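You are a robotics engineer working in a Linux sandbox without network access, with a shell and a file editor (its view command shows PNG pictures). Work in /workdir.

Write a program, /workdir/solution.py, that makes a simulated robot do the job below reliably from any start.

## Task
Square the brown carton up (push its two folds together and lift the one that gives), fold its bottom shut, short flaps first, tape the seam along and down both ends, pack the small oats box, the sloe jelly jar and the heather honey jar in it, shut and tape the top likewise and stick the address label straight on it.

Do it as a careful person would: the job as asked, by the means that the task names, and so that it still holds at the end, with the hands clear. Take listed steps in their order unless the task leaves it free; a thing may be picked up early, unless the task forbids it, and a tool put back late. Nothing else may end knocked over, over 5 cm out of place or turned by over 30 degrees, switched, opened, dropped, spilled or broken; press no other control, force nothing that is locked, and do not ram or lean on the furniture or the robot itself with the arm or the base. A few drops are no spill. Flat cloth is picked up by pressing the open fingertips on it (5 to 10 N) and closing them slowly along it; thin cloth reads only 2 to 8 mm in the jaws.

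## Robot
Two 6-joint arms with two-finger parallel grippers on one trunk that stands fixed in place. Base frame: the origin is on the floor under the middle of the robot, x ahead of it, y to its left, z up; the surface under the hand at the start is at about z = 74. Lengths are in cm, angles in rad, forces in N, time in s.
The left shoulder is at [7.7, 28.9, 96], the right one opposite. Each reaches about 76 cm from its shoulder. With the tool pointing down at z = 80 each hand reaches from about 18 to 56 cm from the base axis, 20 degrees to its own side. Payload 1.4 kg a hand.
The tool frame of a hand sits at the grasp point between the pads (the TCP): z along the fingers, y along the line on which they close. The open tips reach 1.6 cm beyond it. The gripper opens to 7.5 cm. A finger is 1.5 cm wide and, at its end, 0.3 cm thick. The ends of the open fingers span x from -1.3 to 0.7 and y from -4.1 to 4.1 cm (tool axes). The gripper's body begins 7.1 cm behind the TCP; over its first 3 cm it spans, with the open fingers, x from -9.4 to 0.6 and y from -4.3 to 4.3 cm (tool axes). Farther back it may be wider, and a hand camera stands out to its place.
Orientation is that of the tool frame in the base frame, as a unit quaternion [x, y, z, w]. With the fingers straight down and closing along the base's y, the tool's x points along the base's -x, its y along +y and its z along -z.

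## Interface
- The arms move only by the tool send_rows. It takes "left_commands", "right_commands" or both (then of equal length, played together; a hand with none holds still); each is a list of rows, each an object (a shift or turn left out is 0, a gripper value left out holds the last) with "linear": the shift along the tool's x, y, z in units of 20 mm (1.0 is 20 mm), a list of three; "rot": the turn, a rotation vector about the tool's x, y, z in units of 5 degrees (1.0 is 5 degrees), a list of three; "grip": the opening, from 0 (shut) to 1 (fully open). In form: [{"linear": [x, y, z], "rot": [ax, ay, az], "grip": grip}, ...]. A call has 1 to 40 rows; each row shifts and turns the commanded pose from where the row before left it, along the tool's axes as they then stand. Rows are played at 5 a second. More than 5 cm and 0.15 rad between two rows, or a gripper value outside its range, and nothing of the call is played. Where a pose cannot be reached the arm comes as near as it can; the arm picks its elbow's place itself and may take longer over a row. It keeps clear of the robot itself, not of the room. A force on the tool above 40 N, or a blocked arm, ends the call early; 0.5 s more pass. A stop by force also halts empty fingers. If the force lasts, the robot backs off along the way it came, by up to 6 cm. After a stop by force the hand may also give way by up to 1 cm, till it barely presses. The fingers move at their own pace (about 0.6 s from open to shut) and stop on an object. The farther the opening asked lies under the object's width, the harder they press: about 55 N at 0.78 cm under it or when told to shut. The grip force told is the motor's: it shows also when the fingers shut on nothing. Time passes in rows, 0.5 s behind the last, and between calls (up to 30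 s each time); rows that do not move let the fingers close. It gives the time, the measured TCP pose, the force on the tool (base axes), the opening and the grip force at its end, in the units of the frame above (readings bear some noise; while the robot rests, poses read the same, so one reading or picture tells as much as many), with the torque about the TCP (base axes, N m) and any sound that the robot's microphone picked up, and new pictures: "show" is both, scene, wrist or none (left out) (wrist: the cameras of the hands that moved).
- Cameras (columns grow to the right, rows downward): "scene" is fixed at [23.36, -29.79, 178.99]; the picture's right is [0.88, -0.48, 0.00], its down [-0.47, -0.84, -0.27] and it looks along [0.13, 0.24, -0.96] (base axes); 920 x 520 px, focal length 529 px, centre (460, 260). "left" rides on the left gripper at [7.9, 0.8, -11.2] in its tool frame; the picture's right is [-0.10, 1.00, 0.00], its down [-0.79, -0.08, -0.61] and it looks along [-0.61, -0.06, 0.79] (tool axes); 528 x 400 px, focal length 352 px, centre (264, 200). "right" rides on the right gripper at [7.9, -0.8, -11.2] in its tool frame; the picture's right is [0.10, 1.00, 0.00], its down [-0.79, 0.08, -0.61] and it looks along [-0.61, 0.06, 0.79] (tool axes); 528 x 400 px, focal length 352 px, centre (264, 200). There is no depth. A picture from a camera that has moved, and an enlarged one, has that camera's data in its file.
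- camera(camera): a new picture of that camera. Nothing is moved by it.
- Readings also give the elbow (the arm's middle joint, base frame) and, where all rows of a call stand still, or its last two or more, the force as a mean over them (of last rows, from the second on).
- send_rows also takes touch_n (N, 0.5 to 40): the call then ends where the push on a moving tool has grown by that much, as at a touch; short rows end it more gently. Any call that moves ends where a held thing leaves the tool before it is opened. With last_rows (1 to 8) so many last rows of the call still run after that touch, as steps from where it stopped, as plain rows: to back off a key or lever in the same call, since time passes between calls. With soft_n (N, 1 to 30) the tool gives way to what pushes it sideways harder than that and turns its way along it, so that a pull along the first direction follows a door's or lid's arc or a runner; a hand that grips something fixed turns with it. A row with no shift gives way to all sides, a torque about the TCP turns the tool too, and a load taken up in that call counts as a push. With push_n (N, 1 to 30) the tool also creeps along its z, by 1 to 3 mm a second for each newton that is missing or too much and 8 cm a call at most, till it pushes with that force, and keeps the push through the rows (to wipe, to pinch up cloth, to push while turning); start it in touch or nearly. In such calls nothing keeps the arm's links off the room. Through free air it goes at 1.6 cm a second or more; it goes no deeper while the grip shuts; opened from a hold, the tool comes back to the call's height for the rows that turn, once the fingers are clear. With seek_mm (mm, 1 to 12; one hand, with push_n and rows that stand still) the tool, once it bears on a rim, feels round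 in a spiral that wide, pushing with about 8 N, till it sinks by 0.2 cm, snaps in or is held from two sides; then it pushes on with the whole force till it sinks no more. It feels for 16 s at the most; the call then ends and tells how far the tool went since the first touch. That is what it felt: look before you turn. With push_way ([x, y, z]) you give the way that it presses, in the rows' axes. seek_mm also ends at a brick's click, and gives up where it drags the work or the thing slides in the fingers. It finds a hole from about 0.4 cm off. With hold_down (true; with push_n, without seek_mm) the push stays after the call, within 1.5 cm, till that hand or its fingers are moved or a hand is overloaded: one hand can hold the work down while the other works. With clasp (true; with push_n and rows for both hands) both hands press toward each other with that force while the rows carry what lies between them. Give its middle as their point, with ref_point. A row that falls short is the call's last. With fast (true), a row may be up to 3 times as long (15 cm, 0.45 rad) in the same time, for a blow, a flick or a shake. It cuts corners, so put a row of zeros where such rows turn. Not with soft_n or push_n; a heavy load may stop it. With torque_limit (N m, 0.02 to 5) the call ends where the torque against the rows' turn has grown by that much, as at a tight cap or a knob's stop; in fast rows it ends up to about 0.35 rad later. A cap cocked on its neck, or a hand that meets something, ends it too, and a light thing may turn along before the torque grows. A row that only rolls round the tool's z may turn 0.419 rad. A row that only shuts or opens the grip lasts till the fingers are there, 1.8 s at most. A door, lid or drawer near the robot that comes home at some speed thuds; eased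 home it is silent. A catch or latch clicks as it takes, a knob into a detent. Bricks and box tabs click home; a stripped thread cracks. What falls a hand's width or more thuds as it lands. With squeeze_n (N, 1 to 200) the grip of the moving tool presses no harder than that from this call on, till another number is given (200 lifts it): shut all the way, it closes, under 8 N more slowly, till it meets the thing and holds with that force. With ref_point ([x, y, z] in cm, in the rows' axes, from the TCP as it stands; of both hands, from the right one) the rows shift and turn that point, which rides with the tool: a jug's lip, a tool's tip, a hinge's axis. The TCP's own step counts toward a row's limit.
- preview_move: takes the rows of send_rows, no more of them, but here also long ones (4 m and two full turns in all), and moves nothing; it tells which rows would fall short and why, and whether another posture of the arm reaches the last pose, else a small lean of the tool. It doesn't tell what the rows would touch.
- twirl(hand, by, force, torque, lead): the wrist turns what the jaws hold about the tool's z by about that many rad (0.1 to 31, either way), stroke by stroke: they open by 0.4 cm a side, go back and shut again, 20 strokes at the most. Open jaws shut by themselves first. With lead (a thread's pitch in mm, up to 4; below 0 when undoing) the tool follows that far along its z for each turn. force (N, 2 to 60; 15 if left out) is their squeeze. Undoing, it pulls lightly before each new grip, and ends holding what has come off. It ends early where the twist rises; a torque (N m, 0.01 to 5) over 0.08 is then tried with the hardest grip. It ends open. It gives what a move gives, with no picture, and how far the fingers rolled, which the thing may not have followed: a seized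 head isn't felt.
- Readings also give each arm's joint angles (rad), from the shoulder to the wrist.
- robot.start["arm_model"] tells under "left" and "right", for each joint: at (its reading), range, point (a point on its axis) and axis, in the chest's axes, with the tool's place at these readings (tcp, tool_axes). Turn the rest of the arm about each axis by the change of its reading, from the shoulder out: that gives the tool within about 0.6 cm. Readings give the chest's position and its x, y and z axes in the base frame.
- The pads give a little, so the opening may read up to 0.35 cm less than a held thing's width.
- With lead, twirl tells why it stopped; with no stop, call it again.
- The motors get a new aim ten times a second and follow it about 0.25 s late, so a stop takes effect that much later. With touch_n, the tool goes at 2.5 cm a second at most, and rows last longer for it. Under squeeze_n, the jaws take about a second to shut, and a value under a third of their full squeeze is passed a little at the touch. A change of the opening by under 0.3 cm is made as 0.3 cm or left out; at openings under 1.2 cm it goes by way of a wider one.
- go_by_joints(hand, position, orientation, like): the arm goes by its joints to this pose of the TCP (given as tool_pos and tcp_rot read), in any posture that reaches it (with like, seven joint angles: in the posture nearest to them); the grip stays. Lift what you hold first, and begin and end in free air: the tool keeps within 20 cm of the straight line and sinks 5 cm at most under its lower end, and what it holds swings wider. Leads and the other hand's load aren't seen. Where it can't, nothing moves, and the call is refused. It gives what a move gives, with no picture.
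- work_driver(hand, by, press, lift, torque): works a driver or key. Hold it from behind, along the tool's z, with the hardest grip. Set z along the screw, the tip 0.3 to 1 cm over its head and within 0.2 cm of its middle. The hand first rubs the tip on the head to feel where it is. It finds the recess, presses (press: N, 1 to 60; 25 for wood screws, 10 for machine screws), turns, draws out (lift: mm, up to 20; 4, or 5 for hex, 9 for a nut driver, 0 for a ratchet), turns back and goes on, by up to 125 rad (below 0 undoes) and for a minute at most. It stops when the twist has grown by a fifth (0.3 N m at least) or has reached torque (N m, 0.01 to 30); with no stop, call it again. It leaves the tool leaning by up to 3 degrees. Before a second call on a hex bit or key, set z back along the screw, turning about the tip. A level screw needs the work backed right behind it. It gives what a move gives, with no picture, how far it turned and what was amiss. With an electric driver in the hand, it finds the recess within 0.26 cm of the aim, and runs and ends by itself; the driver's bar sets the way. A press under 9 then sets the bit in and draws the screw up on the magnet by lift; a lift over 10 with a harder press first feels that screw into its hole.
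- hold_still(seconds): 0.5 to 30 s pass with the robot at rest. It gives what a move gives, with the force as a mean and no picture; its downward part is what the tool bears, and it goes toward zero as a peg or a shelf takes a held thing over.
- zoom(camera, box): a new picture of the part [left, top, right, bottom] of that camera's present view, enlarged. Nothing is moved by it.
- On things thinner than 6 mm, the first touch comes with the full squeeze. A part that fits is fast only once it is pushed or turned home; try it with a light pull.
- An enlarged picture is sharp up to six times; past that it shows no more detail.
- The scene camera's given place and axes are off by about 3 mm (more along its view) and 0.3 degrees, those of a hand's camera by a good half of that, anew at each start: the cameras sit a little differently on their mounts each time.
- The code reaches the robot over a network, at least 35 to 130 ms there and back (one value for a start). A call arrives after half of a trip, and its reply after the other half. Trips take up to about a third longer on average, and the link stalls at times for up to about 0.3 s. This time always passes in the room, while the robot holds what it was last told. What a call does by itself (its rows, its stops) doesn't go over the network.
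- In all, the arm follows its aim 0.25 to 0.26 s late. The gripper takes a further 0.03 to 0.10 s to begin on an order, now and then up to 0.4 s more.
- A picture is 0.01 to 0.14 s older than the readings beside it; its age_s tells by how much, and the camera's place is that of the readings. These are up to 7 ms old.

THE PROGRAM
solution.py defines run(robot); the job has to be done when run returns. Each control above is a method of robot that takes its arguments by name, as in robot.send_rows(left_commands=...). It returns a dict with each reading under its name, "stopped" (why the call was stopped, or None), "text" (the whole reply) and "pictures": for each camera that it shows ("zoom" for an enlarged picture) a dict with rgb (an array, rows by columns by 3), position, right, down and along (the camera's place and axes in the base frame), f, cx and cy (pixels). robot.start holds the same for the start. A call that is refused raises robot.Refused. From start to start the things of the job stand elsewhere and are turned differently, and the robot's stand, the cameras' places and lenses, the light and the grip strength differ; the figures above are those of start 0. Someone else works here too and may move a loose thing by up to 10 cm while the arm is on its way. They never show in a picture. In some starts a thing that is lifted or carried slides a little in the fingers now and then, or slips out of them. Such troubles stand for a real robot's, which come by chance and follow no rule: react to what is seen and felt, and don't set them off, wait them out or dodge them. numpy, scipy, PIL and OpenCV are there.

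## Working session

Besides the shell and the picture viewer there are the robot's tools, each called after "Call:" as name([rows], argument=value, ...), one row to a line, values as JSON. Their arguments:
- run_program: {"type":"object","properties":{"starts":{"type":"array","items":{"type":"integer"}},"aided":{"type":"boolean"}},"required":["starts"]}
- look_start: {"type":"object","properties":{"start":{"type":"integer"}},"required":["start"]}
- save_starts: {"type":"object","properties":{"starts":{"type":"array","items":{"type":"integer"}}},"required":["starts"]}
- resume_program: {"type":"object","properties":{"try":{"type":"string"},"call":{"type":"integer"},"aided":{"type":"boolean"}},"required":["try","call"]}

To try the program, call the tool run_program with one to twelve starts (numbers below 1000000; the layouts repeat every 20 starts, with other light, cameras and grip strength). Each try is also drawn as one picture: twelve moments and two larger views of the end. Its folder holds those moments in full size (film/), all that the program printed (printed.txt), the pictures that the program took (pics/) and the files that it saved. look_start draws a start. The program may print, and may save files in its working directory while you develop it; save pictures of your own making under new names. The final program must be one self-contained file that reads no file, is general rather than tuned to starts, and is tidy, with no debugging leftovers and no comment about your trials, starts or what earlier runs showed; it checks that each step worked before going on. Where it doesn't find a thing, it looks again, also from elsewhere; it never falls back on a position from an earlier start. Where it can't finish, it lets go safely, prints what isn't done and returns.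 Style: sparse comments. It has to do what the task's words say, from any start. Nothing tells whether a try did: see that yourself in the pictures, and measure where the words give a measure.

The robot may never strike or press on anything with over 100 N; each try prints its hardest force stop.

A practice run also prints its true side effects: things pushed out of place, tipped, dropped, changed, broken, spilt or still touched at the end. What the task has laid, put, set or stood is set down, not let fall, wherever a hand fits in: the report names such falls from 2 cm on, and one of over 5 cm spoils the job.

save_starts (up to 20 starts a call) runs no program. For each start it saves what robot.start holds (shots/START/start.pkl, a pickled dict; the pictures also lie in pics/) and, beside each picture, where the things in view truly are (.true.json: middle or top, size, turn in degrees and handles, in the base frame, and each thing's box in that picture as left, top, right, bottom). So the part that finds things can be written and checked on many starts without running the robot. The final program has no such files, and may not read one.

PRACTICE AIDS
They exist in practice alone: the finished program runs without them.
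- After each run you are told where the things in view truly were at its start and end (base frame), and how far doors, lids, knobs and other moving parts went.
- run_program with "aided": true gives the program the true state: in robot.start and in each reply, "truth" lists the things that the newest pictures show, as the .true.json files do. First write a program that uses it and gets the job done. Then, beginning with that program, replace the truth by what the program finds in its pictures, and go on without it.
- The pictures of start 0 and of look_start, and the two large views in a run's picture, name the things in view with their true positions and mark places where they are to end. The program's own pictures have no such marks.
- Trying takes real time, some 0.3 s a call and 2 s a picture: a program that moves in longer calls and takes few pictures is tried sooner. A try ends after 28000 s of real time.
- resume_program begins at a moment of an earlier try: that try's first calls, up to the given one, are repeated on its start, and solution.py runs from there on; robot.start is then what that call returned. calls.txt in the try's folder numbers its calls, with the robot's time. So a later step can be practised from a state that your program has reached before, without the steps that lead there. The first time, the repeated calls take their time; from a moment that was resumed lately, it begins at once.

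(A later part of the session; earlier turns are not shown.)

```bash
cd /workdir/dev; ls -la; wc -l kin.py rig.py body.py job.py s_open.py s_flaps.py s_tape.py s_pack.py dbg.py; cat b.sh; cat kin.py rig.py
```

```text
total 304
drwxr-xr-x 2 agent agent  4096 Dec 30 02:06 .
drwxr-xr-x 8 agent agent  4096 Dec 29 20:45 ..
-rwxr-xr-x 1 agent agent   196 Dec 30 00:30 b.sh
-rw-r--r-- 1 agent agent  6599 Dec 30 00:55 body.py
-rwxr-xr-x 1 agent agent   163 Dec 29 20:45 build.sh
-rw-r--r-- 1 agent agent   971 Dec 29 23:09 crop.py
-rw-r--r-- 1 agent agent 13351 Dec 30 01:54 dbg.py
-rw-r--r-- 1 agent agent  2351 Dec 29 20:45 e1.py
-rw-r--r-- 1 agent agent  2826 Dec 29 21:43 e10.py
-rw-r--r-- 1 agent agent  1851 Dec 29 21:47 e11.py
-rw-r--r-- 1 agent agent  1166 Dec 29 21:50 e12.py
-rw-r--r-- 1 agent agent  6196 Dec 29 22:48 e13.py
-rw-r--r-- 1 agent agent  1202 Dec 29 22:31 e14.py
-rw-r--r-- 1 agent agent  1832 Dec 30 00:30 e15.py
-rw-r--r-- 1 agent agent  1681 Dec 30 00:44 e16.py
-rw-r--r-- 1 agent agent  3462 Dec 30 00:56 e17.py
-rw-r--r-- 1 agent agent   515 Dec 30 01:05 e18.py
-rw-r--r-- 1 agent agent  1078 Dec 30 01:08 e19.py
-rw-r--r-- 1 agent agent   580 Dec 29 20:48 e2.py
-rw-r--r-- 1 agent agent   542 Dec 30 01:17 e20.py
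-rw-r--r-- 1 agent agent  2377 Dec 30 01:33 e21.py
-rw-r--r-- 1 agent agent  1768 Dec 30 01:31 e22.py
-rw-r--r-- 1 agent agent  1334 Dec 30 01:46 e23.py
-rw-r--r-- 1 agent agent   674 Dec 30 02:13 e24.py
-rw-r--r-- 1 agent agent  1242 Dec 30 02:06 e25.py
-rw-r--r-- 1 agent agent  2672 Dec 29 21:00 e3.py
-rw-r--r-- 1 agent agent  1630 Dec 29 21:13 e4.py
-rw-r--r-- 1 agent agent   235 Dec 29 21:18 e5.py
-rw-r--r-- 1 agent agent  2172 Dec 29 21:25 e6.py
-rw-r--r-- 1 agent agent  2118 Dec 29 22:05 e7.py
-rw-r--r-- 1 agent agent  1877 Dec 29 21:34 e8.py
-rw-r--r-- 1 agent agent  1767 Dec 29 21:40 e9.py
-rw-r--r-- 1 agent agent  1437 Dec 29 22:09 e_open.py
-rw-r--r-- 1 agent agent  1671 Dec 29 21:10 gfit.py
-rw-r--r-- 1 agent agent  4664 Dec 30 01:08 job.py
-rw-r--r-- 1 agent agent  4055 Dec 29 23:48 kin.py
-rw-r--r-- 1 agent agent   980 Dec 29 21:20 lay.py
-rwxr-xr-x 1 agent agent   269 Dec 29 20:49 m.sh
-rw-r--r-- 1 agent agent  2697 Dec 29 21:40 mock.py
-rw-r--r-- 1 agent agent   869 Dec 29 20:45 mont.py
-rwxr-xr-x 1 agent agent   118 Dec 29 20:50 p.sh
-rw-r--r-- 1 agent agent  1287 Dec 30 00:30 rel.py
-rw-r--r-- 1 agent agent   321 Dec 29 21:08 res.py
-rw-r--r-- 1 agent agent 11975 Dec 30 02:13 resume.py
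-rw-r--r-- 1 agent agent  6095 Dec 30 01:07 rig.py
-rw-r--r-- 1 agent agent  1529 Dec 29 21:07 s1.py
-rw-r--r-- 1 agent agent  1165 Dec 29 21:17 s2.py
-rw-r--r-- 1 agent agent  1367 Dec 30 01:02 s3.py
-rw-r--r-- 1 agent agent  1399 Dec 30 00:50 s4.py
-rw-r--r-- 1 agent agent   645 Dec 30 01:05 s5.py
-rw-r--r-- 1 agent agent  1541 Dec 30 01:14 s6.py
-rw-r--r-- 1 agent agent 13168 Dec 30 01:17 s_flaps.py
-rw-r--r-- 1 agent agent  9455 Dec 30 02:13 s_open.py
-rw-r--r-- 1 agent agent  1504 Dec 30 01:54 s_pack.py
-rw-r--r-- 1 agent agent  8487 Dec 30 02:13 s_tape.py
-rw-r--r-- 1 agent agent   765 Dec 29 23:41 t1.py
-rw-r--r-- 1 agent agent  1307 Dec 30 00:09 t2.py
-rw-r--r-- 1 agent agent   376 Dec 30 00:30 t3.py
-rw-r--r-- 1 agent agent   462 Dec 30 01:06 t4.py
-rw-r--r-- 1 agent agent  1443 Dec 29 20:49 tools.py
  122 kin.py
  138 rig.py
  147 body.py
   96 job.py
  158 s_open.py
  207 s_flaps.py
  142 s_tape.py
   29 s_pack.py
  227 dbg.py
 1266 total
cd /workdir/dev; [ -n "$2" ] && python3 res.py $2 $3; ./build.sh kin.py rig.py body.py job.py s_open.py s_flaps.py s_tape.py $(ls s_pack.py 2>/dev/null) dbg.py $([ -n "$2" ] && echo resume.py) $1
import itertools
import math
import numpy as np
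import cv2
from scipy.optimize import least_squares
from scipy.spatial.transform import Rotation

TABLE = 74.0
X, Y, Z = np.eye(3)
rad, deg = math.radians, math.degrees


def vec(*a):
    return np.array(a, float)


def unit(v):
    v = np.asarray(v, float)
    return v / np.linalg.norm(v)


def wrap(a, period=2 * math.pi):
    return (a + period / 2) % period - period / 2


def turn(axis, angle):
    return Rotation.from_rotvec(unit(axis) * angle).as_matrix()


def rotvec(R):
    return Rotation.from_matrix(R).as_rotvec()


def pose(p=(0, 0, 0), R=np.eye(3)):
    T = np.eye(4)
    T[:3, :3], T[:3, 3] = R, p
    return T


def inv(T):
    return pose(-T[:3, :3].T @ T[:3, 3], T[:3, :3].T)


def apply(T, p):
    return np.asarray(p, float) @ T[:3, :3].T + T[:3, 3]


def axes(z, x=None, y=None):
    """Tool orientation with the fingers along z and its x (or y) as near as can be to the given one."""
    z = unit(z)
    x = unit(np.cross(y, z)) if x is None else unit(np.asarray(x, float) - z * np.dot(x, z))
    return np.column_stack([x, np.cross(z, x), z])


def blend(A, B, s):
    R = A[:3, :3] @ Rotation.from_rotvec(s * rotvec(A[:3, :3].T @ B[:3, :3])).as_matrix()
    return pose(A[:3, 3] + s * (B[:3, 3] - A[:3, 3]), R)


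def gap(A, B):
    return np.linalg.norm(A[:3, 3] - B[:3, 3]), np.linalg.norm(rotvec(A[:3, :3].T @ B[:3, :3]))


# ---------------------------------------------------------------- arm kinematics

UPPER, FORE, BEND, LINK, HAND, OFFSET = 26.4, 25.22, 0.2402, 7.39, 16.68, 4.4
LOW = vec(-2.58, -1.535, 0.035, -1.535, 0.035, -2.059)
HIGH = vec(3.02, 2.059, 3.054, 1.535, 3.106, 2.059)
TIP = vec(-0.2, 0, 1.6)
SIDE = {"left": 1.0, "right": -1.0}


def chain(hand, q):
    """Tool pose and the shoulder, elbow, wrist and hand-joint places for joint angles q."""
    s = SIDE[hand]
    out = vec(math.cos(q[0]), -s * math.sin(q[0]), 0)
    side = np.cross(Z, out)
    lean = lambda a: math.sin(a) * out + math.cos(a) * Z
    shoulder = vec(6, 30 * s, 96) + 2 * out
    elbow = shoulder + UPPER * lean(q[1])
    wrist = elbow + FORE * lean(q[1] + q[2] - BEND)
    d = lean(q[1] + q[2] + q[3])
    joint = wrist + LINK * d
    x0 = np.cross(side, d)
    z = math.sin(q[4]) * d - s * math.cos(q[4]) * side
    x = math.cos(q[5]) * x0 - s * math.sin(q[5]) * np.cross(z, x0)
    return pose(joint + HAND * z + OFFSET * x, np.column_stack([x, np.cross(z, x), z])), (shoulder, elbow, wrist, joint)


def solve(hand, T):
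    """Joint angles for a tool pose and the least room to any limit (below 0: out of reach)."""
    s = SIDE[hand]
    x, z = T[:3, 0], T[:3, 2]
    joint = T[:3, 3] - OFFSET * x - HAND * z - vec(6, 30 * s, 96)
    a = math.atan2(joint[1], joint[0])
    out = vec(math.cos(a), math.sin(a), 0)
    side = vec(-out[1], out[0], 0)
    pitch = wrap(math.atan2(z @ out, z[2]) - 2.4) + 2.4
    d = math.sin(pitch) * out + math.cos(pitch) * Z
    r, h = joint @ out - 2 - LINK * math.sin(pitch), joint[2] - LINK * math.cos(pitch)
    reach = math.hypot(r, h)
    inner = math.acos(max(-1, min(1, (reach ** 2 - UPPER ** 2 - FORE ** 2) / (2 * UPPER * FORE))))
    q1 = wrap(math.atan2(r, h) - 1) + 1 - math.atan2(FORE * math.sin(inner), UPPER + FORE * math.cos(inner))
    x0 = np.cross(side, d)
    q = vec(-s * a, q1, inner + BEND, pitch - q1 - inner - BEND, math.atan2(z @ d, -s * (z @ side)),
            math.atan2(-s * (x @ np.cross(z, x0)), x @ x0))
    room = min((q - LOW).min(), (HIGH - q).min(), (UPPER + FORE - 0.5 - reach) / 10)
    return q, room


def ease(hand, T, at=TIP, spare=0.06):
    """The pose nearest to T that the arm can take, with the tool's point `at` left in place."""
    q, room = solve(hand, T)
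    if room >= spare:
        return T
    low, high = LOW + spare, HIGH - spare
    low[2] = 0.62

    def miss(q):
        A = chain(hand, q)[0]
        return np.r_[apply(A, at) - apply(T, at), 0.5 * rotvec(A[:3, :3].T @ T[:3, :3])]
    return chain(hand, least_squares(miss, np.clip(q, low + 1e-3, high - 1e-3), bounds=(low, high)).x)[0]


# ---------------------------------------------------------------- motion

DOWN = axes(-Z, x=-X)
OPENING = 7.5


class Failed(Exception):
    pass


class Rig:
    """Keeps both arms' commanded poses and turns waypoints into rows."""

    def __init__(self, robot):
        self.robot, self.last = robot, robot.start
        self.aim = {h: self.at(h) for h in SIDE}
        self.opening = {h: None for h in SIDE}

    def at(self, hand):
        return pose(self.last[hand + "_tool_pos"], Rotation.from_quat(self.last[hand + "_tcp_rot"]).as_matrix())

    def force(self, hand):
        return vec(*self.last[hand + "_contact_force"])

    def width(self, hand):
        return self.last[hand + "_width"]

    def play(self, paths, grips=None, **options):
        """Plays one pose a row for each hand. Gives the reason of a stop, or None."""
        n = max(len(p) for p in paths.values())
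        paths = {h: [self.aim[h]] + [ease(h, T, spare=0.015) for T in list(p) + [p[-1]] * (n - len(p))] for h, p in paths.items()}
        parts = [max(math.ceil(max(np.divide(gap(p[i], p[i + 1]), (4.95, 0.149))) + 1e-9) for p in paths.values()) for i in range(n)]
        source = [i for i, m in enumerate(parts) for _ in range(m)]
        paths = {h: p[:1] + [blend(p[i], p[i + 1], (k + 1) / m) for i, m in enumerate(parts) for k in range(m)] for h, p in paths.items()}
        n = len(source)
        for first in range(0, n, 40):
            call = {}
            for h, path in paths.items():
                rows = []
                for i in range(first, min(first + 40, n)):
                    step = inv(path[i]) @ path[i + 1]
                    row = {"linear": (step[:3, 3] / 2).tolist(), "rot": (rotvec(step[:3, :3]) / rad(5)).tolist()}
                    if grips and grips.get(h) is not None:
                        g = grips[h][min(source[i], len(grips[h]) - 1)] if np.ndim(grips[h]) else grips[h]
                        row["grip"] = float(np.clip(g / OPENING, 0, 1))
                    rows.append(row)
                call[h + "_commands"] = rows
            self.last = self.robot.send_rows(**call, **options)
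            stop = self.last["stopped"] or ("out of reach" if "out of reach" in self.last["text"] else None)
            for h, path in paths.items():
                part = path[first:first + 41]
                self.aim[h] = self.nearest(h, part) if stop else part[-1]
            if "commanded pose is now the measured one" in self.last["text"]:
                self.aim = {h: self.at(h) for h in SIDE}
            if stop:
                return stop
        return None

    def nearest(self, hand, path):
        here = self.at(hand)
        fine = [blend(a, b, s) for a, b in zip(path, path[1:]) for s in np.linspace(0, 1, 11)]
        return min(fine, key=lambda T: gap(T, here)[0] + 5 * gap(T, here)[1])

    def move(self, left=None, right=None, speed=15.0, spin=0.6, grips=None, rest=0, **options):
        """Straight moves through waypoints; with both hands, their legs are played together."""
        ways = {h: [w] if np.ndim(w) == 2 else list(w) for h, w in (("left", left), ("right", right)) if w is not None}
        legs = max(len(w) for w in ways.values())
        paths, at = {h: [] for h in ways}, dict(self.aim)
        for k in range(legs):
            to = {h: w[min(k, len(w) - 1)] for h, w in ways.items()}
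            n = max(max(gap(at[h], to[h])[0] / min(speed / 5, 4.9), gap(at[h], to[h])[1] / min(spin / 5, 0.147)) for h in ways)
            n = max(1, math.ceil(n - 1e-6))
            for h in ways:
                paths[h] += [blend(at[h], to[h], (i + 1) / n) for i in range(n)]
            at.update(to)
        for h in paths:
            paths[h] += [paths[h][-1]] * rest
        return self.play(paths, grips, **options)

    def go(self, hand, way, grip=None, **options):
        return self.move(**{hand: way}, grips={hand: grip}, **options)

    def by_joints(self, hand, way, speed):
        """Rows that follow the joints' straight way through the waypoints."""
        qs = [np.clip(solve(hand, T)[0], LOW, HIGH) for T in way]
        fine = [blend(way[0], chain(hand, qs[0])[0], s) for s in np.linspace(0, 1, 21)]
        fine += [chain(hand, a + (b - a) * s)[0] for a, b in zip(qs, qs[1:]) for s in np.linspace(0, 1, 101)]
        path, at = [], way[0]
        for T, after in zip(fine, fine[1:]):
            d, a = gap(at, after)
            if d > speed / 5 or a > 0.14:
                path.append(T)
                at = T
        return path + [fine[-1]]

    def jaws(self, hand, opening, **options):
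        return self.play({hand: [self.aim[hand]] * 2}, {hand: opening}, **options)

    def shift(self, hand, by, **options):
        return self.go(hand, pose(by) @ self.aim[hand], **options)

    def settle(self, hand, goal, tries=2, within=0.2):
        """Takes up the lag of the soft joints."""
        for _ in range(tries):
            here = self.at(hand)
            d, a = gap(here, goal)
            if d < within and a < 0.02:
                break
            aim = self.aim[hand]
            self.go(hand, pose(aim[:3, 3] + goal[:3, 3] - here[:3, 3], goal[:3, :3] @ here[:3, :3].T @ aim[:3, :3]))

    def picture(self, camera, box=None):
        if box is None:
            return self.robot.camera(camera=camera)["pictures"][camera]
        return self.robot.zoom(camera=camera, box=[int(round(b)) for b in box])["pictures"]["zoom"]


def project(pic, p):
    d = np.asarray(p, float) - pic["position"]
    depth = d @ pic["along"]
    return np.stack([pic["cx"] + pic["f"] * (d @ pic["right"]) / depth, pic["cy"] + pic["f"] * (d @ pic["down"]) / depth], -1)


def ray(pic, uv):
    uv = np.asarray(uv, float)
    return (pic["along"] + (uv[..., :1] - pic["cx"]) / pic["f"] * pic["right"] + (uv[..., 1:] - pic["cy"]) / pic["f"] * pic["down"])


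def on_level(pic, uv, z):
    d = ray(pic, uv)
    return pic["position"] + d * (z - pic["position"][2]) / d[..., 2:]


def mount(hand):
    s = SIDE[hand]
    return vec(7.9, 0.8 * s, -11.2), axes(vec(-0.61, -0.06 * s, 0.79), x=vec(-0.10 * s, 1, 0))
```

```bash
cd /workdir/dev; cat body.py job.py s_open.py
```

```text
STIFF = vec(80, 80, 80, 10, 10, 10)


def tip(p, R, at=TIP):
    """Tool pose that has its point `at` on p."""
    return pose(np.asarray(p, float) - R @ at, R)


def stiffness(hand, T, at):
    """Force for each cm that a point of the tool is held off its aim."""
    q = solve(hand, T)[0]
    J = np.array([apply(chain(hand, q + 1e-4 * d)[0], at) - apply(chain(hand, q)[0], at) for d in np.eye(6)]) / 1e-4
    return np.linalg.inv(J.T @ (J / STIFF[:, None]) / 100)


def pushing(hand, T, *loads):
    """The aim that brings the soft arm to T while it exerts these (force, tool point) loads."""
    q = solve(hand, T)[0]
    here, near = chain(hand, q)[0], [chain(hand, q + 1e-4 * d)[0] for d in np.eye(6)]
    torque = np.zeros(6)
    for load in loads:
        force, at = load if isinstance(load, tuple) else (load, TIP)
        torque += [(apply(N, at) - apply(here, at)) @ force / 1e-2 for N in near]
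    return chain(hand, np.clip(q + torque / STIFF, LOW + 0.02, HIGH - 0.02))[0]


# ---------------------------------------------------------------- room to move

FINGER = vec((-0.3, 0.15, 1.2, 0.4), (-0.3, 0.3, 0.0, 0.6), (-1.8, 0.3, -0.4, 0.6), (-0.2, 0.6, -1.8, 0.8), (-2.2, 0.6, -2.2, 0.8),
             (-4.2, 0.7, -2.4, 0.8), (-0.6, 1.2, -4.0, 1.2), (-3.4, 1.2, -4.4, 1.2), (-6.2, 1.2, -4.2, 1.2),
             (-0.9, 1.6, -6.0, 1.6), (-4.4, 1.6, -6.0, 1.6), (-7.9, 1.6, -6.0, 1.6))
PALM = vec(*[(x, y, -7.9, 1.3) for x in (-8.4, -4.4, -0.4) for y in (-3.3, 0, 3.3)],
           *[(-4.4, 0, z, 3.0) for z in (-10.5, -13.5, -16.7)], (1.5, 0, -12.5, 1.5), (5, 0, -13, 1.5), (8.6, 0, -12.1, 2.2))
TIPS, LINKS = 10, 14


def balls(hand, T, opening=0.0, load=(), joints=None):
    """Rows of centre and radius: the fingertips first, then the hand, what it holds, and the arm."""
    one = FINGER + vec(0, opening / 2, 0, 0)
    local = np.vstack([np.stack([one, one * vec(1, -1, 1, 1)], 1).reshape(-1, 4), PALM, np.reshape(load, (-1, 4))])
    shoulder, elbow, wrist, joint = joints or chain(hand, solve(hand, T)[0])[1]
    arm = np.vstack([(wrist + joint) / 2, np.linspace(wrist, elbow, 6), np.linspace(elbow, shoulder, 7)])
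    return np.column_stack([np.vstack([apply(T, local[:, :3]), arm]), np.r_[local[:, 3], [3.6] * 7, [4.1] * 6, 5.5]])


def block(T, size, rounding=0.0):
    return inv(T), np.asarray(size, float) / 2 - rounding, rounding


def clearance(cloud, blocks):
    least = 99.0
    for back, half, rounding in blocks:
        d = np.abs(apply(back, cloud[:, :3])) - half
        least = min(least, (np.linalg.norm(np.maximum(d, 0), axis=1) + np.minimum(d.max(1), 0) - cloud[:, 3]).min() - rounding)
    return least


def apart(one, other):
    return (np.linalg.norm(one[:, None, :3] - other[:, :3], axis=2) - one[:, None, 3] - other[:, 3]).min()


STAND = block(pose((-4, 0, 55.4)), (40, 80, 60))


def margin(hand, T, blocks=(), opening=0.0, load=(), worked=(), other=None):
    """Least room in cm to the joints' ends, the robot, the table and the blocks; the fingertips may touch `worked`."""
    q, room = solve(hand, T)
    if room < -0.02:
        return 30 * room
    joints = chain(hand, q)[1]
    cloud = balls(hand, T, opening, load, joints)
    return min(30 * room, clearance(cloud[:-7], [STAND, *blocks]), apart(cloud[:-12], cloud[-7:]),
               1.0 + (cloud[TIPS:, 2] - cloud[TIPS:, 3]).min() - TABLE, 1.0 + clearance(cloud[TIPS:], worked),
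               99 if other is None else apart(cloud, other) - 1.5)


# ---------------------------------------------------------------- the carton

LONG, SHORT, BOARD, FLAP = 11.0, 7.5, 0.35, 7.5
HINGE = {"front": 5.08, "back": 5.08, "left": 4.62, "right": 4.62}


class Carton:
    """Its frame has x along the front wall, y from there inward and z toward the end that is worked on."""

    def __init__(self, T, angle=math.pi / 2, flaps=None, lower=None):
        self.T, self.angle = T, angle
        self.flaps = dict(flaps or dict.fromkeys(HINGE, 0.0))
        self.lower = dict(lower or dict.fromkeys(HINGE, 0.0))
        self.a, self.b, self.u, self.o = T[:3].T

    def but(self, T=None, angle=None, **flaps):
        return Carton(self.T if T is None else T, self.angle if angle is None else angle, {**self.flaps, **flaps}, self.lower)

    def wall(self, name):
        """Middle of the wall's inner face, the way along it, its inward normal and half its length."""
        s = self.a * math.cos(self.angle) + self.b * math.sin(self.angle)
        m = np.cross(s, self.u)
        return {"front": (self.o - SHORT * s, self.a, self.b, LONG), "back": (self.o + SHORT * s, self.a, -self.b, LONG),
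                "left": (self.o - LONG * self.a, s, m, SHORT), "right": (self.o + LONG * self.a, s, -m, SHORT)}[name]

    def panels(self):
        """Frame (x along, y toward the free edge, z outward) and size of each wall and flap."""
        found = {}
        for name, h in HINGE.items():
            middle, along, inward, half = self.wall(name)
            parts = {name: (middle, self.u, -inward, 2 * h)}
            for key, up, f in ((name + " flap", self.u, self.flaps[name]), (name + " lower", -self.u, self.lower[name])):
                way = up * math.cos(f) + inward * math.sin(f)
                parts[key] = middle + h * up + FLAP / 2 * way, way, up * math.sin(f) - inward * math.cos(f), FLAP
            for key, (p, way, out, width) in parts.items():
                found[key] = pose(p + BOARD / 2 * out, np.column_stack([along, way, out])), vec(2 * half, width, BOARD)
        return found

    def blocks(self, *skip):
        return [block(*panel) for name, panel in self.panels().items() if name not in skip]

    def cloud(self):
        grid = vec(*[(x, y, 0) for x in np.linspace(-0.5, 0.5, 6) for y in (-0.5, 0, 0.5)])
        points = np.vstack([apply(T, grid * size) for T, size in self.panels().values()])
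        return np.column_stack([points, np.full(len(points), 0.2)])


def level(way):
    way = unit(np.asarray(way) * [1, 1, 0])
    return way, np.cross(Z, way)


def heading(angle):
    return vec(math.cos(angle), math.sin(angle), 0)


def azimuth(way):
    return math.atan2(way[1], way[0])


def lying(front, yaw, angle):
    """The carton on its front wall, whose middle is over this spot, with its bottom toward the robot."""
    a, n = level(heading(yaw))
    o = vec(front[0], front[1], TABLE + BOARD) + SHORT * (a * math.cos(angle) + Z * math.sin(angle))
    return Carton(pose(o, np.column_stack([a, Z, -n])), angle)


def standing(spot, yaw, height, angle=math.pi / 2):
    return Carton(pose((spot[0], spot[1], TABLE + height), turn(Z, yaw)), angle)


# ---------------------------------------------------------------- getting about

OTHER = {"left": "right", "right": "left"}
ASIDE = {"left": chain("left", vec(-0.15, -0.3, 1.75, 1.3, 1.3, -1.45))[0], "right": chain("right", vec(-0.55, -0.3, 1.75, 1.25, 1.6, -1.55))[0]}


def joint_path(hand, way, step=3.0):
    qs = [np.clip(solve(hand, T)[0], LOW, HIGH) for T in way]
    path = [chain(hand, qs[0])[0]]
    for a, b in zip(qs, qs[1:]):
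        n = max(1, math.ceil(np.abs(b - a) @ (30, 30, 22, 14, 10, 7) / step))
        path += [chain(hand, a + (b - a) * (i + 1) / n)[0] for i in range(n)]
    return path


def backed(T, by, up=0.0):
    return pose(T[:3, 3] - by * T[:3, 2] + up * Z, T[:3, :3])


class Mover(Rig):
    """Finds ways for the hands round what stands on the table."""

    def __init__(self, robot):
        super().__init__(robot)
        self.things, self.carton = {}, None
        self.load, self.weight = {h: () for h in SIDE}, {h: () for h in SIDE}

    def around(self, *skip):
        return [b for name, parts in self.things.items() if name not in skip for b in parts]

    def cloud(self, hand, T=None):
        return balls(hand, self.at(hand) if T is None else T, self.width(hand), self.load[hand])

    def bearing(self, hand, T, *loads):
        return pushing(hand, T, *self.weight[hand], *loads) if self.weight[hand] or loads else T

    def route(self, hand, goal, opening, other):
        start, blocks = self.at(hand), self.around() + (self.carton.blocks() if self.carton else [])
        room = lambda T: margin(hand, T, blocks, opening, self.load[hand], other=other)
        ends = room(start), room(goal)

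        def lack(way, worst):
            most = -9.0
            for T in joint_path(hand, [start] + way)[1:-1]:
                far = [gap(T, E)[0] + 6 * gap(T, E)[1] for E in (start, goal)]
                most = max(most, min(2.0, *(e - 0.3 + 0.25 * d for e, d in zip(ends, far))) - room(T))
                if most >= worst:
                    break
            return most

        def ways():
            yield [goal]
            off = lambda T, back, up: ease(hand, backed(T, back, up), spare=0.1)
            steps = (3, 3), (0, 6), (7, 0), (6, 8), (0, 14), (8, 18)
            for one, two in sorted(((p, q) for p in steps for q in steps), key=lambda pq: sum(pq[0] + pq[1])):
                yield [off(start, *one), off(goal, *two), goal]
            luck = np.random.default_rng(0)
            for _ in range(120):
                q = (solve(hand, start)[0] + solve(hand, goal)[0]) / 2 + luck.normal(0, 0.4, 6) - vec(0.1, 0.3, 0, 0, 0, 0)
                one, two = (steps[i] for i in luck.integers(0, 4, 2))
                yield [off(start, *one), chain(hand, np.clip(q, LOW + 0.15, HIGH - 0.15))[0], off(goal, *two), goal]
        best = 99.0, None
        for way in ways():
            short = lack(way, best[0])
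            if short < best[0]:
                best = short, way
            if short <= 0:
                break
        return best

    def travel(self, left=None, right=None, grips=None, speed=24.0):
        """Takes one hand or both through free air."""
        goals = {h: T for h, T in (("left", left), ("right", right)) if T is not None}
        grips = grips or {}
        wide = {h: max(self.width(h), grips.get(h) or 0) for h in goals}
        plans = []
        for order in [list(goals), list(goals)[::-1]][:len(goals)]:
            at, plan = {h: self.at(h) for h in SIDE}, {}
            for h in order:
                plan[h] = self.route(h, goals[h], wide[h], self.cloud(OTHER[h], at[OTHER[h]]))
                at[h] = goals[h]
            plans.append((max(short for short, _ in plan.values()), {h: way for h, (_, way) in plan.items()}))
            if plans[-1][0] <= 0:
                break
        short, ways = min(plans, key=lambda p: p[0])
        if short > 0: print('   ! tight way', round(short,1), *[(h,min((why(h,T,self.around()+(self.carton.blocks() if self.carton else []),wide[h],self.load[h],other=self.cloud(OTHER[h])) for T in joint_path(h,[self.at(h)]+w)),key=lambda t:float(t.split(':')[1]))) for h,w in ways.items()])
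        paths = {h: self.by_joints(h, [self.at(h)] + way, speed) for h, way in ways.items()}
        together = len(paths) == 2 and all(
            apart(*(self.cloud(h, p[min(i, len(p) - 1)]) for h, p in paths.items())) > 3 for i in range(max(map(len, paths.values()))))
        for part in [paths] if together else [{h: p} for h, p in paths.items()]:
            stop = self.play({h: [self.bearing(h, T) for T in p] for h, p in part.items()}, grips)
            if stop:
                return stop
        return None


# ---------------------------------------------------------------- squaring the carton up

def pick(hand, variants, blocks, enough=2.0, **how):
    """Of (cost, poses, ...) variants, the one with the best of room and cost, after its room."""
    best = -99.0, -99.0, variants[0]
    for variant in sorted(variants, key=lambda v: v[0]):
        room = enough
        for T in variant[1]:
            if room - variant[0] <= best[0]:
                break
            room = min(room, margin(hand, T, blocks, **how))
        if room - variant[0] > best[0]:
            best = room - variant[0], room, variant
    return best[1:]


def folds(flat):
    e, n = level(flat.a)
    front = flat.wall("front")[0] * [1, 1, 0] + TABLE * Z
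    return front - LONG * e, front + (LONG + 2 * SHORT) * e, e, n


def swung(P, e, angle):
    """The right hand's pose once the fold that it pushes at P has swung up to this angle."""
    rise = lambda a: (2 * SHORT - min(1.5, (a - 2) / 40)) * (e * math.cos(rad(a)) + Z * math.sin(rad(a)))
    return tip(apply(P, TIP) + rise(angle) - rise(2), turn(np.cross(Z, e), rad(min(angle / 4, 12))) @ P[:3, :3])


def opening_hands(flat, blocks):
    A, C, e, n = folds(flat)
    lefts, rights = [], []
    for k, s in itertools.product((0, 0.35, -0.35), (-1, 1)):
        for lean in (0.8, 0.55):
            R = axes(-Z + lean * e + k * n, x=s * n)
            at = [tip(A - d * e + 0.3 * Z, R) for d in (1.3, 3.5)]
            lefts.append((abs(k) + 0.8 - lean, at + [backed(at[0], 0, 6), tip(A + 7 * e + 4.5 * Z, turn(n, -0.2) @ R)]))
        for lean in (0.5, 0.4):
            P = tip(C + 2.5 * e + 0.3 * Z, axes(-Z - lean * e + 0.7 * k * n, x=s * n))
            rights.append((abs(k) + 2 * (0.5 - lean), [P, swung(P, e, 55), pose(-4 * e) @ swung(P, e, 108), tip(C - 9 * e + 4 * Z, turn(n, 0.1) @ P[:3, :3])]))
    return pick("left", lefts, blocks), pick("right", rights, blocks)


def raising(carton, goal, foot, tilt, roll, slant):
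    """Poses and openings of the right hand as it takes the upper flap and stands the carton up on its far end."""
    a, n = level(carton.a)
    edge = carton.wall("back")[0] + (HINGE["back"] + FLAP) * carton.u + BOARD / 2 * Z + 1 * a
    length, high = HINGE["back"] + FLAP + foot, edge[2] - TABLE
    start = edge + length * n - high * Z
    end = goal.wall("front")[0] * [1, 1, 0] + TABLE * Z + (start - carton.wall("front")[0]) @ a * goal.a
    spin, peak = wrap(azimuth(goal.a) - azimuth(a)), deg(math.atan2(length - 4, high))

    def grasp(s, up, pitch, opening, deep=4.0, off=0.0, lift=0.0):
        a, n = level(turn(Z, s * spin) @ carton.a)
        up, pitch = rad(up), rad(pitch)
        at = start + s * (end - start) + (high * math.sin(up) - length * math.cos(up)) * n + (length * math.sin(up) + high * math.cos(up) + lift) * Z
        z, over = n * math.cos(pitch) - Z * math.sin(pitch), n * math.sin(pitch) + Z * math.cos(pitch)
        return tip(at + deep * z + (opening / 2 - off) * over, axes(z - math.tan(rad(slant)) * a, y=roll * over))
    openings = [min(OPENING, 4 * math.tan(rad(tilt * k)) + 0.9) for k in (1, 0.75, 0.5, 0.25, 0)]
    reach = [grasp(0, 0, tilt, OPENING, deep, 2.3) for deep in (-2.5, 1)]
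    scoop = [grasp(0, tilt * k / 4, tilt, w) for k, w in enumerate(openings)]
    peak = max(peak, tilt + 2)
    lift = [grasp(0.1, peak, peak, 0, lift=1), grasp(1, peak, peak, 0, lift=1), grasp(1, peak + 4, peak + 2, 0, lift=-0.5),
            grasp(1, 76, 70, 0, lift=-0.5), grasp(1, 90, 80, 0, lift=-0.3)]
    return reach, scoop, openings, lift


def raising_hand(carton, goal, foot, blocks):
    variants = []
    for tilt, roll, slant in itertools.product((45, 55), (1, -1), (0, 20, -20)):
        plan = raising(carton, goal, foot, tilt, roll, slant)
        variants.append(((tilt - 45) / 30 + abs(slant) / 60, plan[0] + plan[1][::4] + plan[3][:2], plan))
    return pick("right", variants, blocks, opening=6.0)


class Opener(Mover):
    def flat_spot(self, flat, blocks):
        """Where the flat carton leaves the hands room to open it and stand it up."""
        here = folds(flat)[0] + LONG * flat.a
        spots = [(0.0, flat)]
        for x in np.arange(30, 58, 2.5):
            for y in np.arange(-30, 1, 2.5):
                for yaw in np.radians(np.arange(-108, -53, 9)):
                    cost = 0.4 + math.hypot(x - here[0], y - here[1]) / 40 + abs(wrap(yaw - azimuth(flat.a)))
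                    spots.append((cost, lying((x, y), yaw, rad(2))))
        best = -99.0, flat
        for cost, spot in sorted(spots, key=lambda s: s[0]):
            room, need = 2.0, best[0] + cost
            if room <= need:
                break
            A, C, e, n = folds(spot)
            sheet = vec(*[(*(A + s * e + t * n + Z), 0.2) for s in np.linspace(0, 37, 9) for t in (-12.6, 0, 12.6)])
            room = min(room, clearance(sheet, blocks) + 0.5, sheet[:, 0].min() - self.edge + 5)
            if room > need:
                room = min(room, *(r for r, _ in opening_hands(spot, blocks)))
            if room > need:
                room = min(room, raising_hand(lying(A + 9 * e, azimuth(e), rad(42)), standing((40, -16), rad(-80), 12.6, rad(55)), 12.6, blocks)[0] + 0.5)
            if room > need:
                best = room - cost, spot, room
        return best[1:]

    def drag(self, goal):
        (A, _, e, _), (A2, _, e2, _) = folds(self.carton), folds(goal)
        spin = wrap(azimuth(e2) - azimuth(e))

        def at(hand, s, along, lean, up):
            way, n = level(turn(Z, s * spin) @ e)
            middle = A + 18 * e + s * (A2 + 18 * e2 - A - 18 * e)
            return ease(hand, tip(middle + along * way + up * Z, axes(-Z + lean * way + 0.1 * n, x=-n)))
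        paths = {}
        for h, along, lean in (("left", -11, 0.35), ("right", 11, -0.1)):
            variants = [(abs(d) / 10, [at(h, s, along + d * SIDE[h], lean, 1) for s in np.linspace(0, 1, 5)]) for d in (0, 3, -3)]
            paths[h] = pick(h, variants, self.around())[1][1]
        self.travel(**{h: backed(p[0], 0, 4) for h, p in paths.items()}, grips={"left": 0, "right": 0})
        self.move(**{h: [backed(p[0], 0, 1), pushing(h, p[0], -6 * Z)] for h, p in paths.items()}, speed=8)
        pull = {h: 2.5 * (p[-1] - p[0])[:3, 3] / max(2, gap(p[0], p[-1])[0]) for h, p in paths.items()}
        self.move(**{h: [pushing(h, T, pull[h] - 6 * Z) for T in p] for h, p in paths.items()}, speed=7)
        self.move(**{h: [pushing(h, self.at(h), -2 * Z), ease(h, backed(self.at(h), 0, 5))] for h in SIDE}, speed=8)

    def push_open(self):
        """The left fingertips stop one fold; the corner of the right ones pushes into the notch of the other and lifts it."""
        A, C, e, n = folds(self.carton)
        (_, (_, left)), (_, (_, right)) = opening_hands(self.carton, self.around())
        L, R = left[0], right[0]
        self.travel(left=backed(L, 0, 5), right=backed(R, 0, 5), grips={"left": 0, "right": 0})
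        self.move(left=[backed(L, 0, 0.8), pushing("left", L, -5 * Z)], right=[backed(R, 0, 0.8), pushing("right", R, -4 * Z)], speed=8)
        L = self.at("left")
        self.go("right", pushing("right", pose(-5 * e) @ self.at("right"), -3 * Z - 2 * e), speed=5)
        self.move(left=pushing("left", L, 6 * e - 6 * Z), right=pushing("right", self.at("right"), -6 * e - 3 * Z), speed=6)
        L, low = self.at("left"), self.at("right")
        span = lambda: np.linalg.norm(apply(self.at("right"), TIP) - apply(self.at("left"), TIP))

        def press(steps, speed):
            line = lambda a: unit(2 * LONG * e + 2 * SHORT * (e * math.cos(rad(a)) + Z * math.sin(rad(a))))
            self.move(left=[pushing("left", L, F * e - 6 * Z) for a, F in steps], speed=speed,
                      right=[pushing("right", swung(R, e, a), -F * line(a)) for a, F in steps])
        for height in (0.65, 0.9, 0.45):
            self.move(left=pushing("left", L, -6 * Z), right=pose(1.5 * e + height * Z) @ low, speed=6)
            self.settle("right", pose(0.8 * e + height * Z) @ low, tries=3, within=0.1)
            self.move(left=pushing("left", L, 6 * e - 6 * Z), right=pushing("right", pose(-0.8 * e) @ self.aim["right"], -6 * e), speed=6)
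            R, flat = self.at("right"), span()
            press([(6, 11), (10, 21), (18, 14), (28, 9), (42, 6)], 7); print('   open', height, apply(R,TIP)-apply(low,TIP), flat-span())
            if span() < flat - 1.2:
                press([(68, 4), (90, 3), (108, 3)], 8)
                break
            press([(20, 8), (3, 5)], 8)
        P = self.at("right"); self.look()
        self.move(left=[backed(L, 1, 1.5), backed(L, 5, 4)], right=[ease("right", pose(d * e + up * Z) @ P) for d, up in ((7, 2.5), (15, 3))], speed=10)

    def stand_up(self, goal):
        room, (_, _, (reach, scoop, openings, lift)) = raising_hand(self.carton, goal, goal.o[2] - TABLE, self.around()); print('stand room', room)
        self.travel(right=reach[0], grips={"right": OPENING})
        self.go("right", [reach[1], scoop[0]], speed=8)
        path = [blend(A, B, s) for A, B in zip(scoop, scoop[1:]) for s in (0.25, 0.5, 0.75, 1)]
        self.play({"right": path}, {"right": np.interp(np.arange(1, 17) / 4, range(5), openings)})
        self.jaws("right", 0, squeeze_n=25); show(self,'pinch',('right',)); self.look(self.carton.but(self.carton.T@pose(R=turn(X,-0.7))))
        self.go("right", [ease("right", T) for T in lift], speed=8); show(self,'down',('right',)); self.look(goal)
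```

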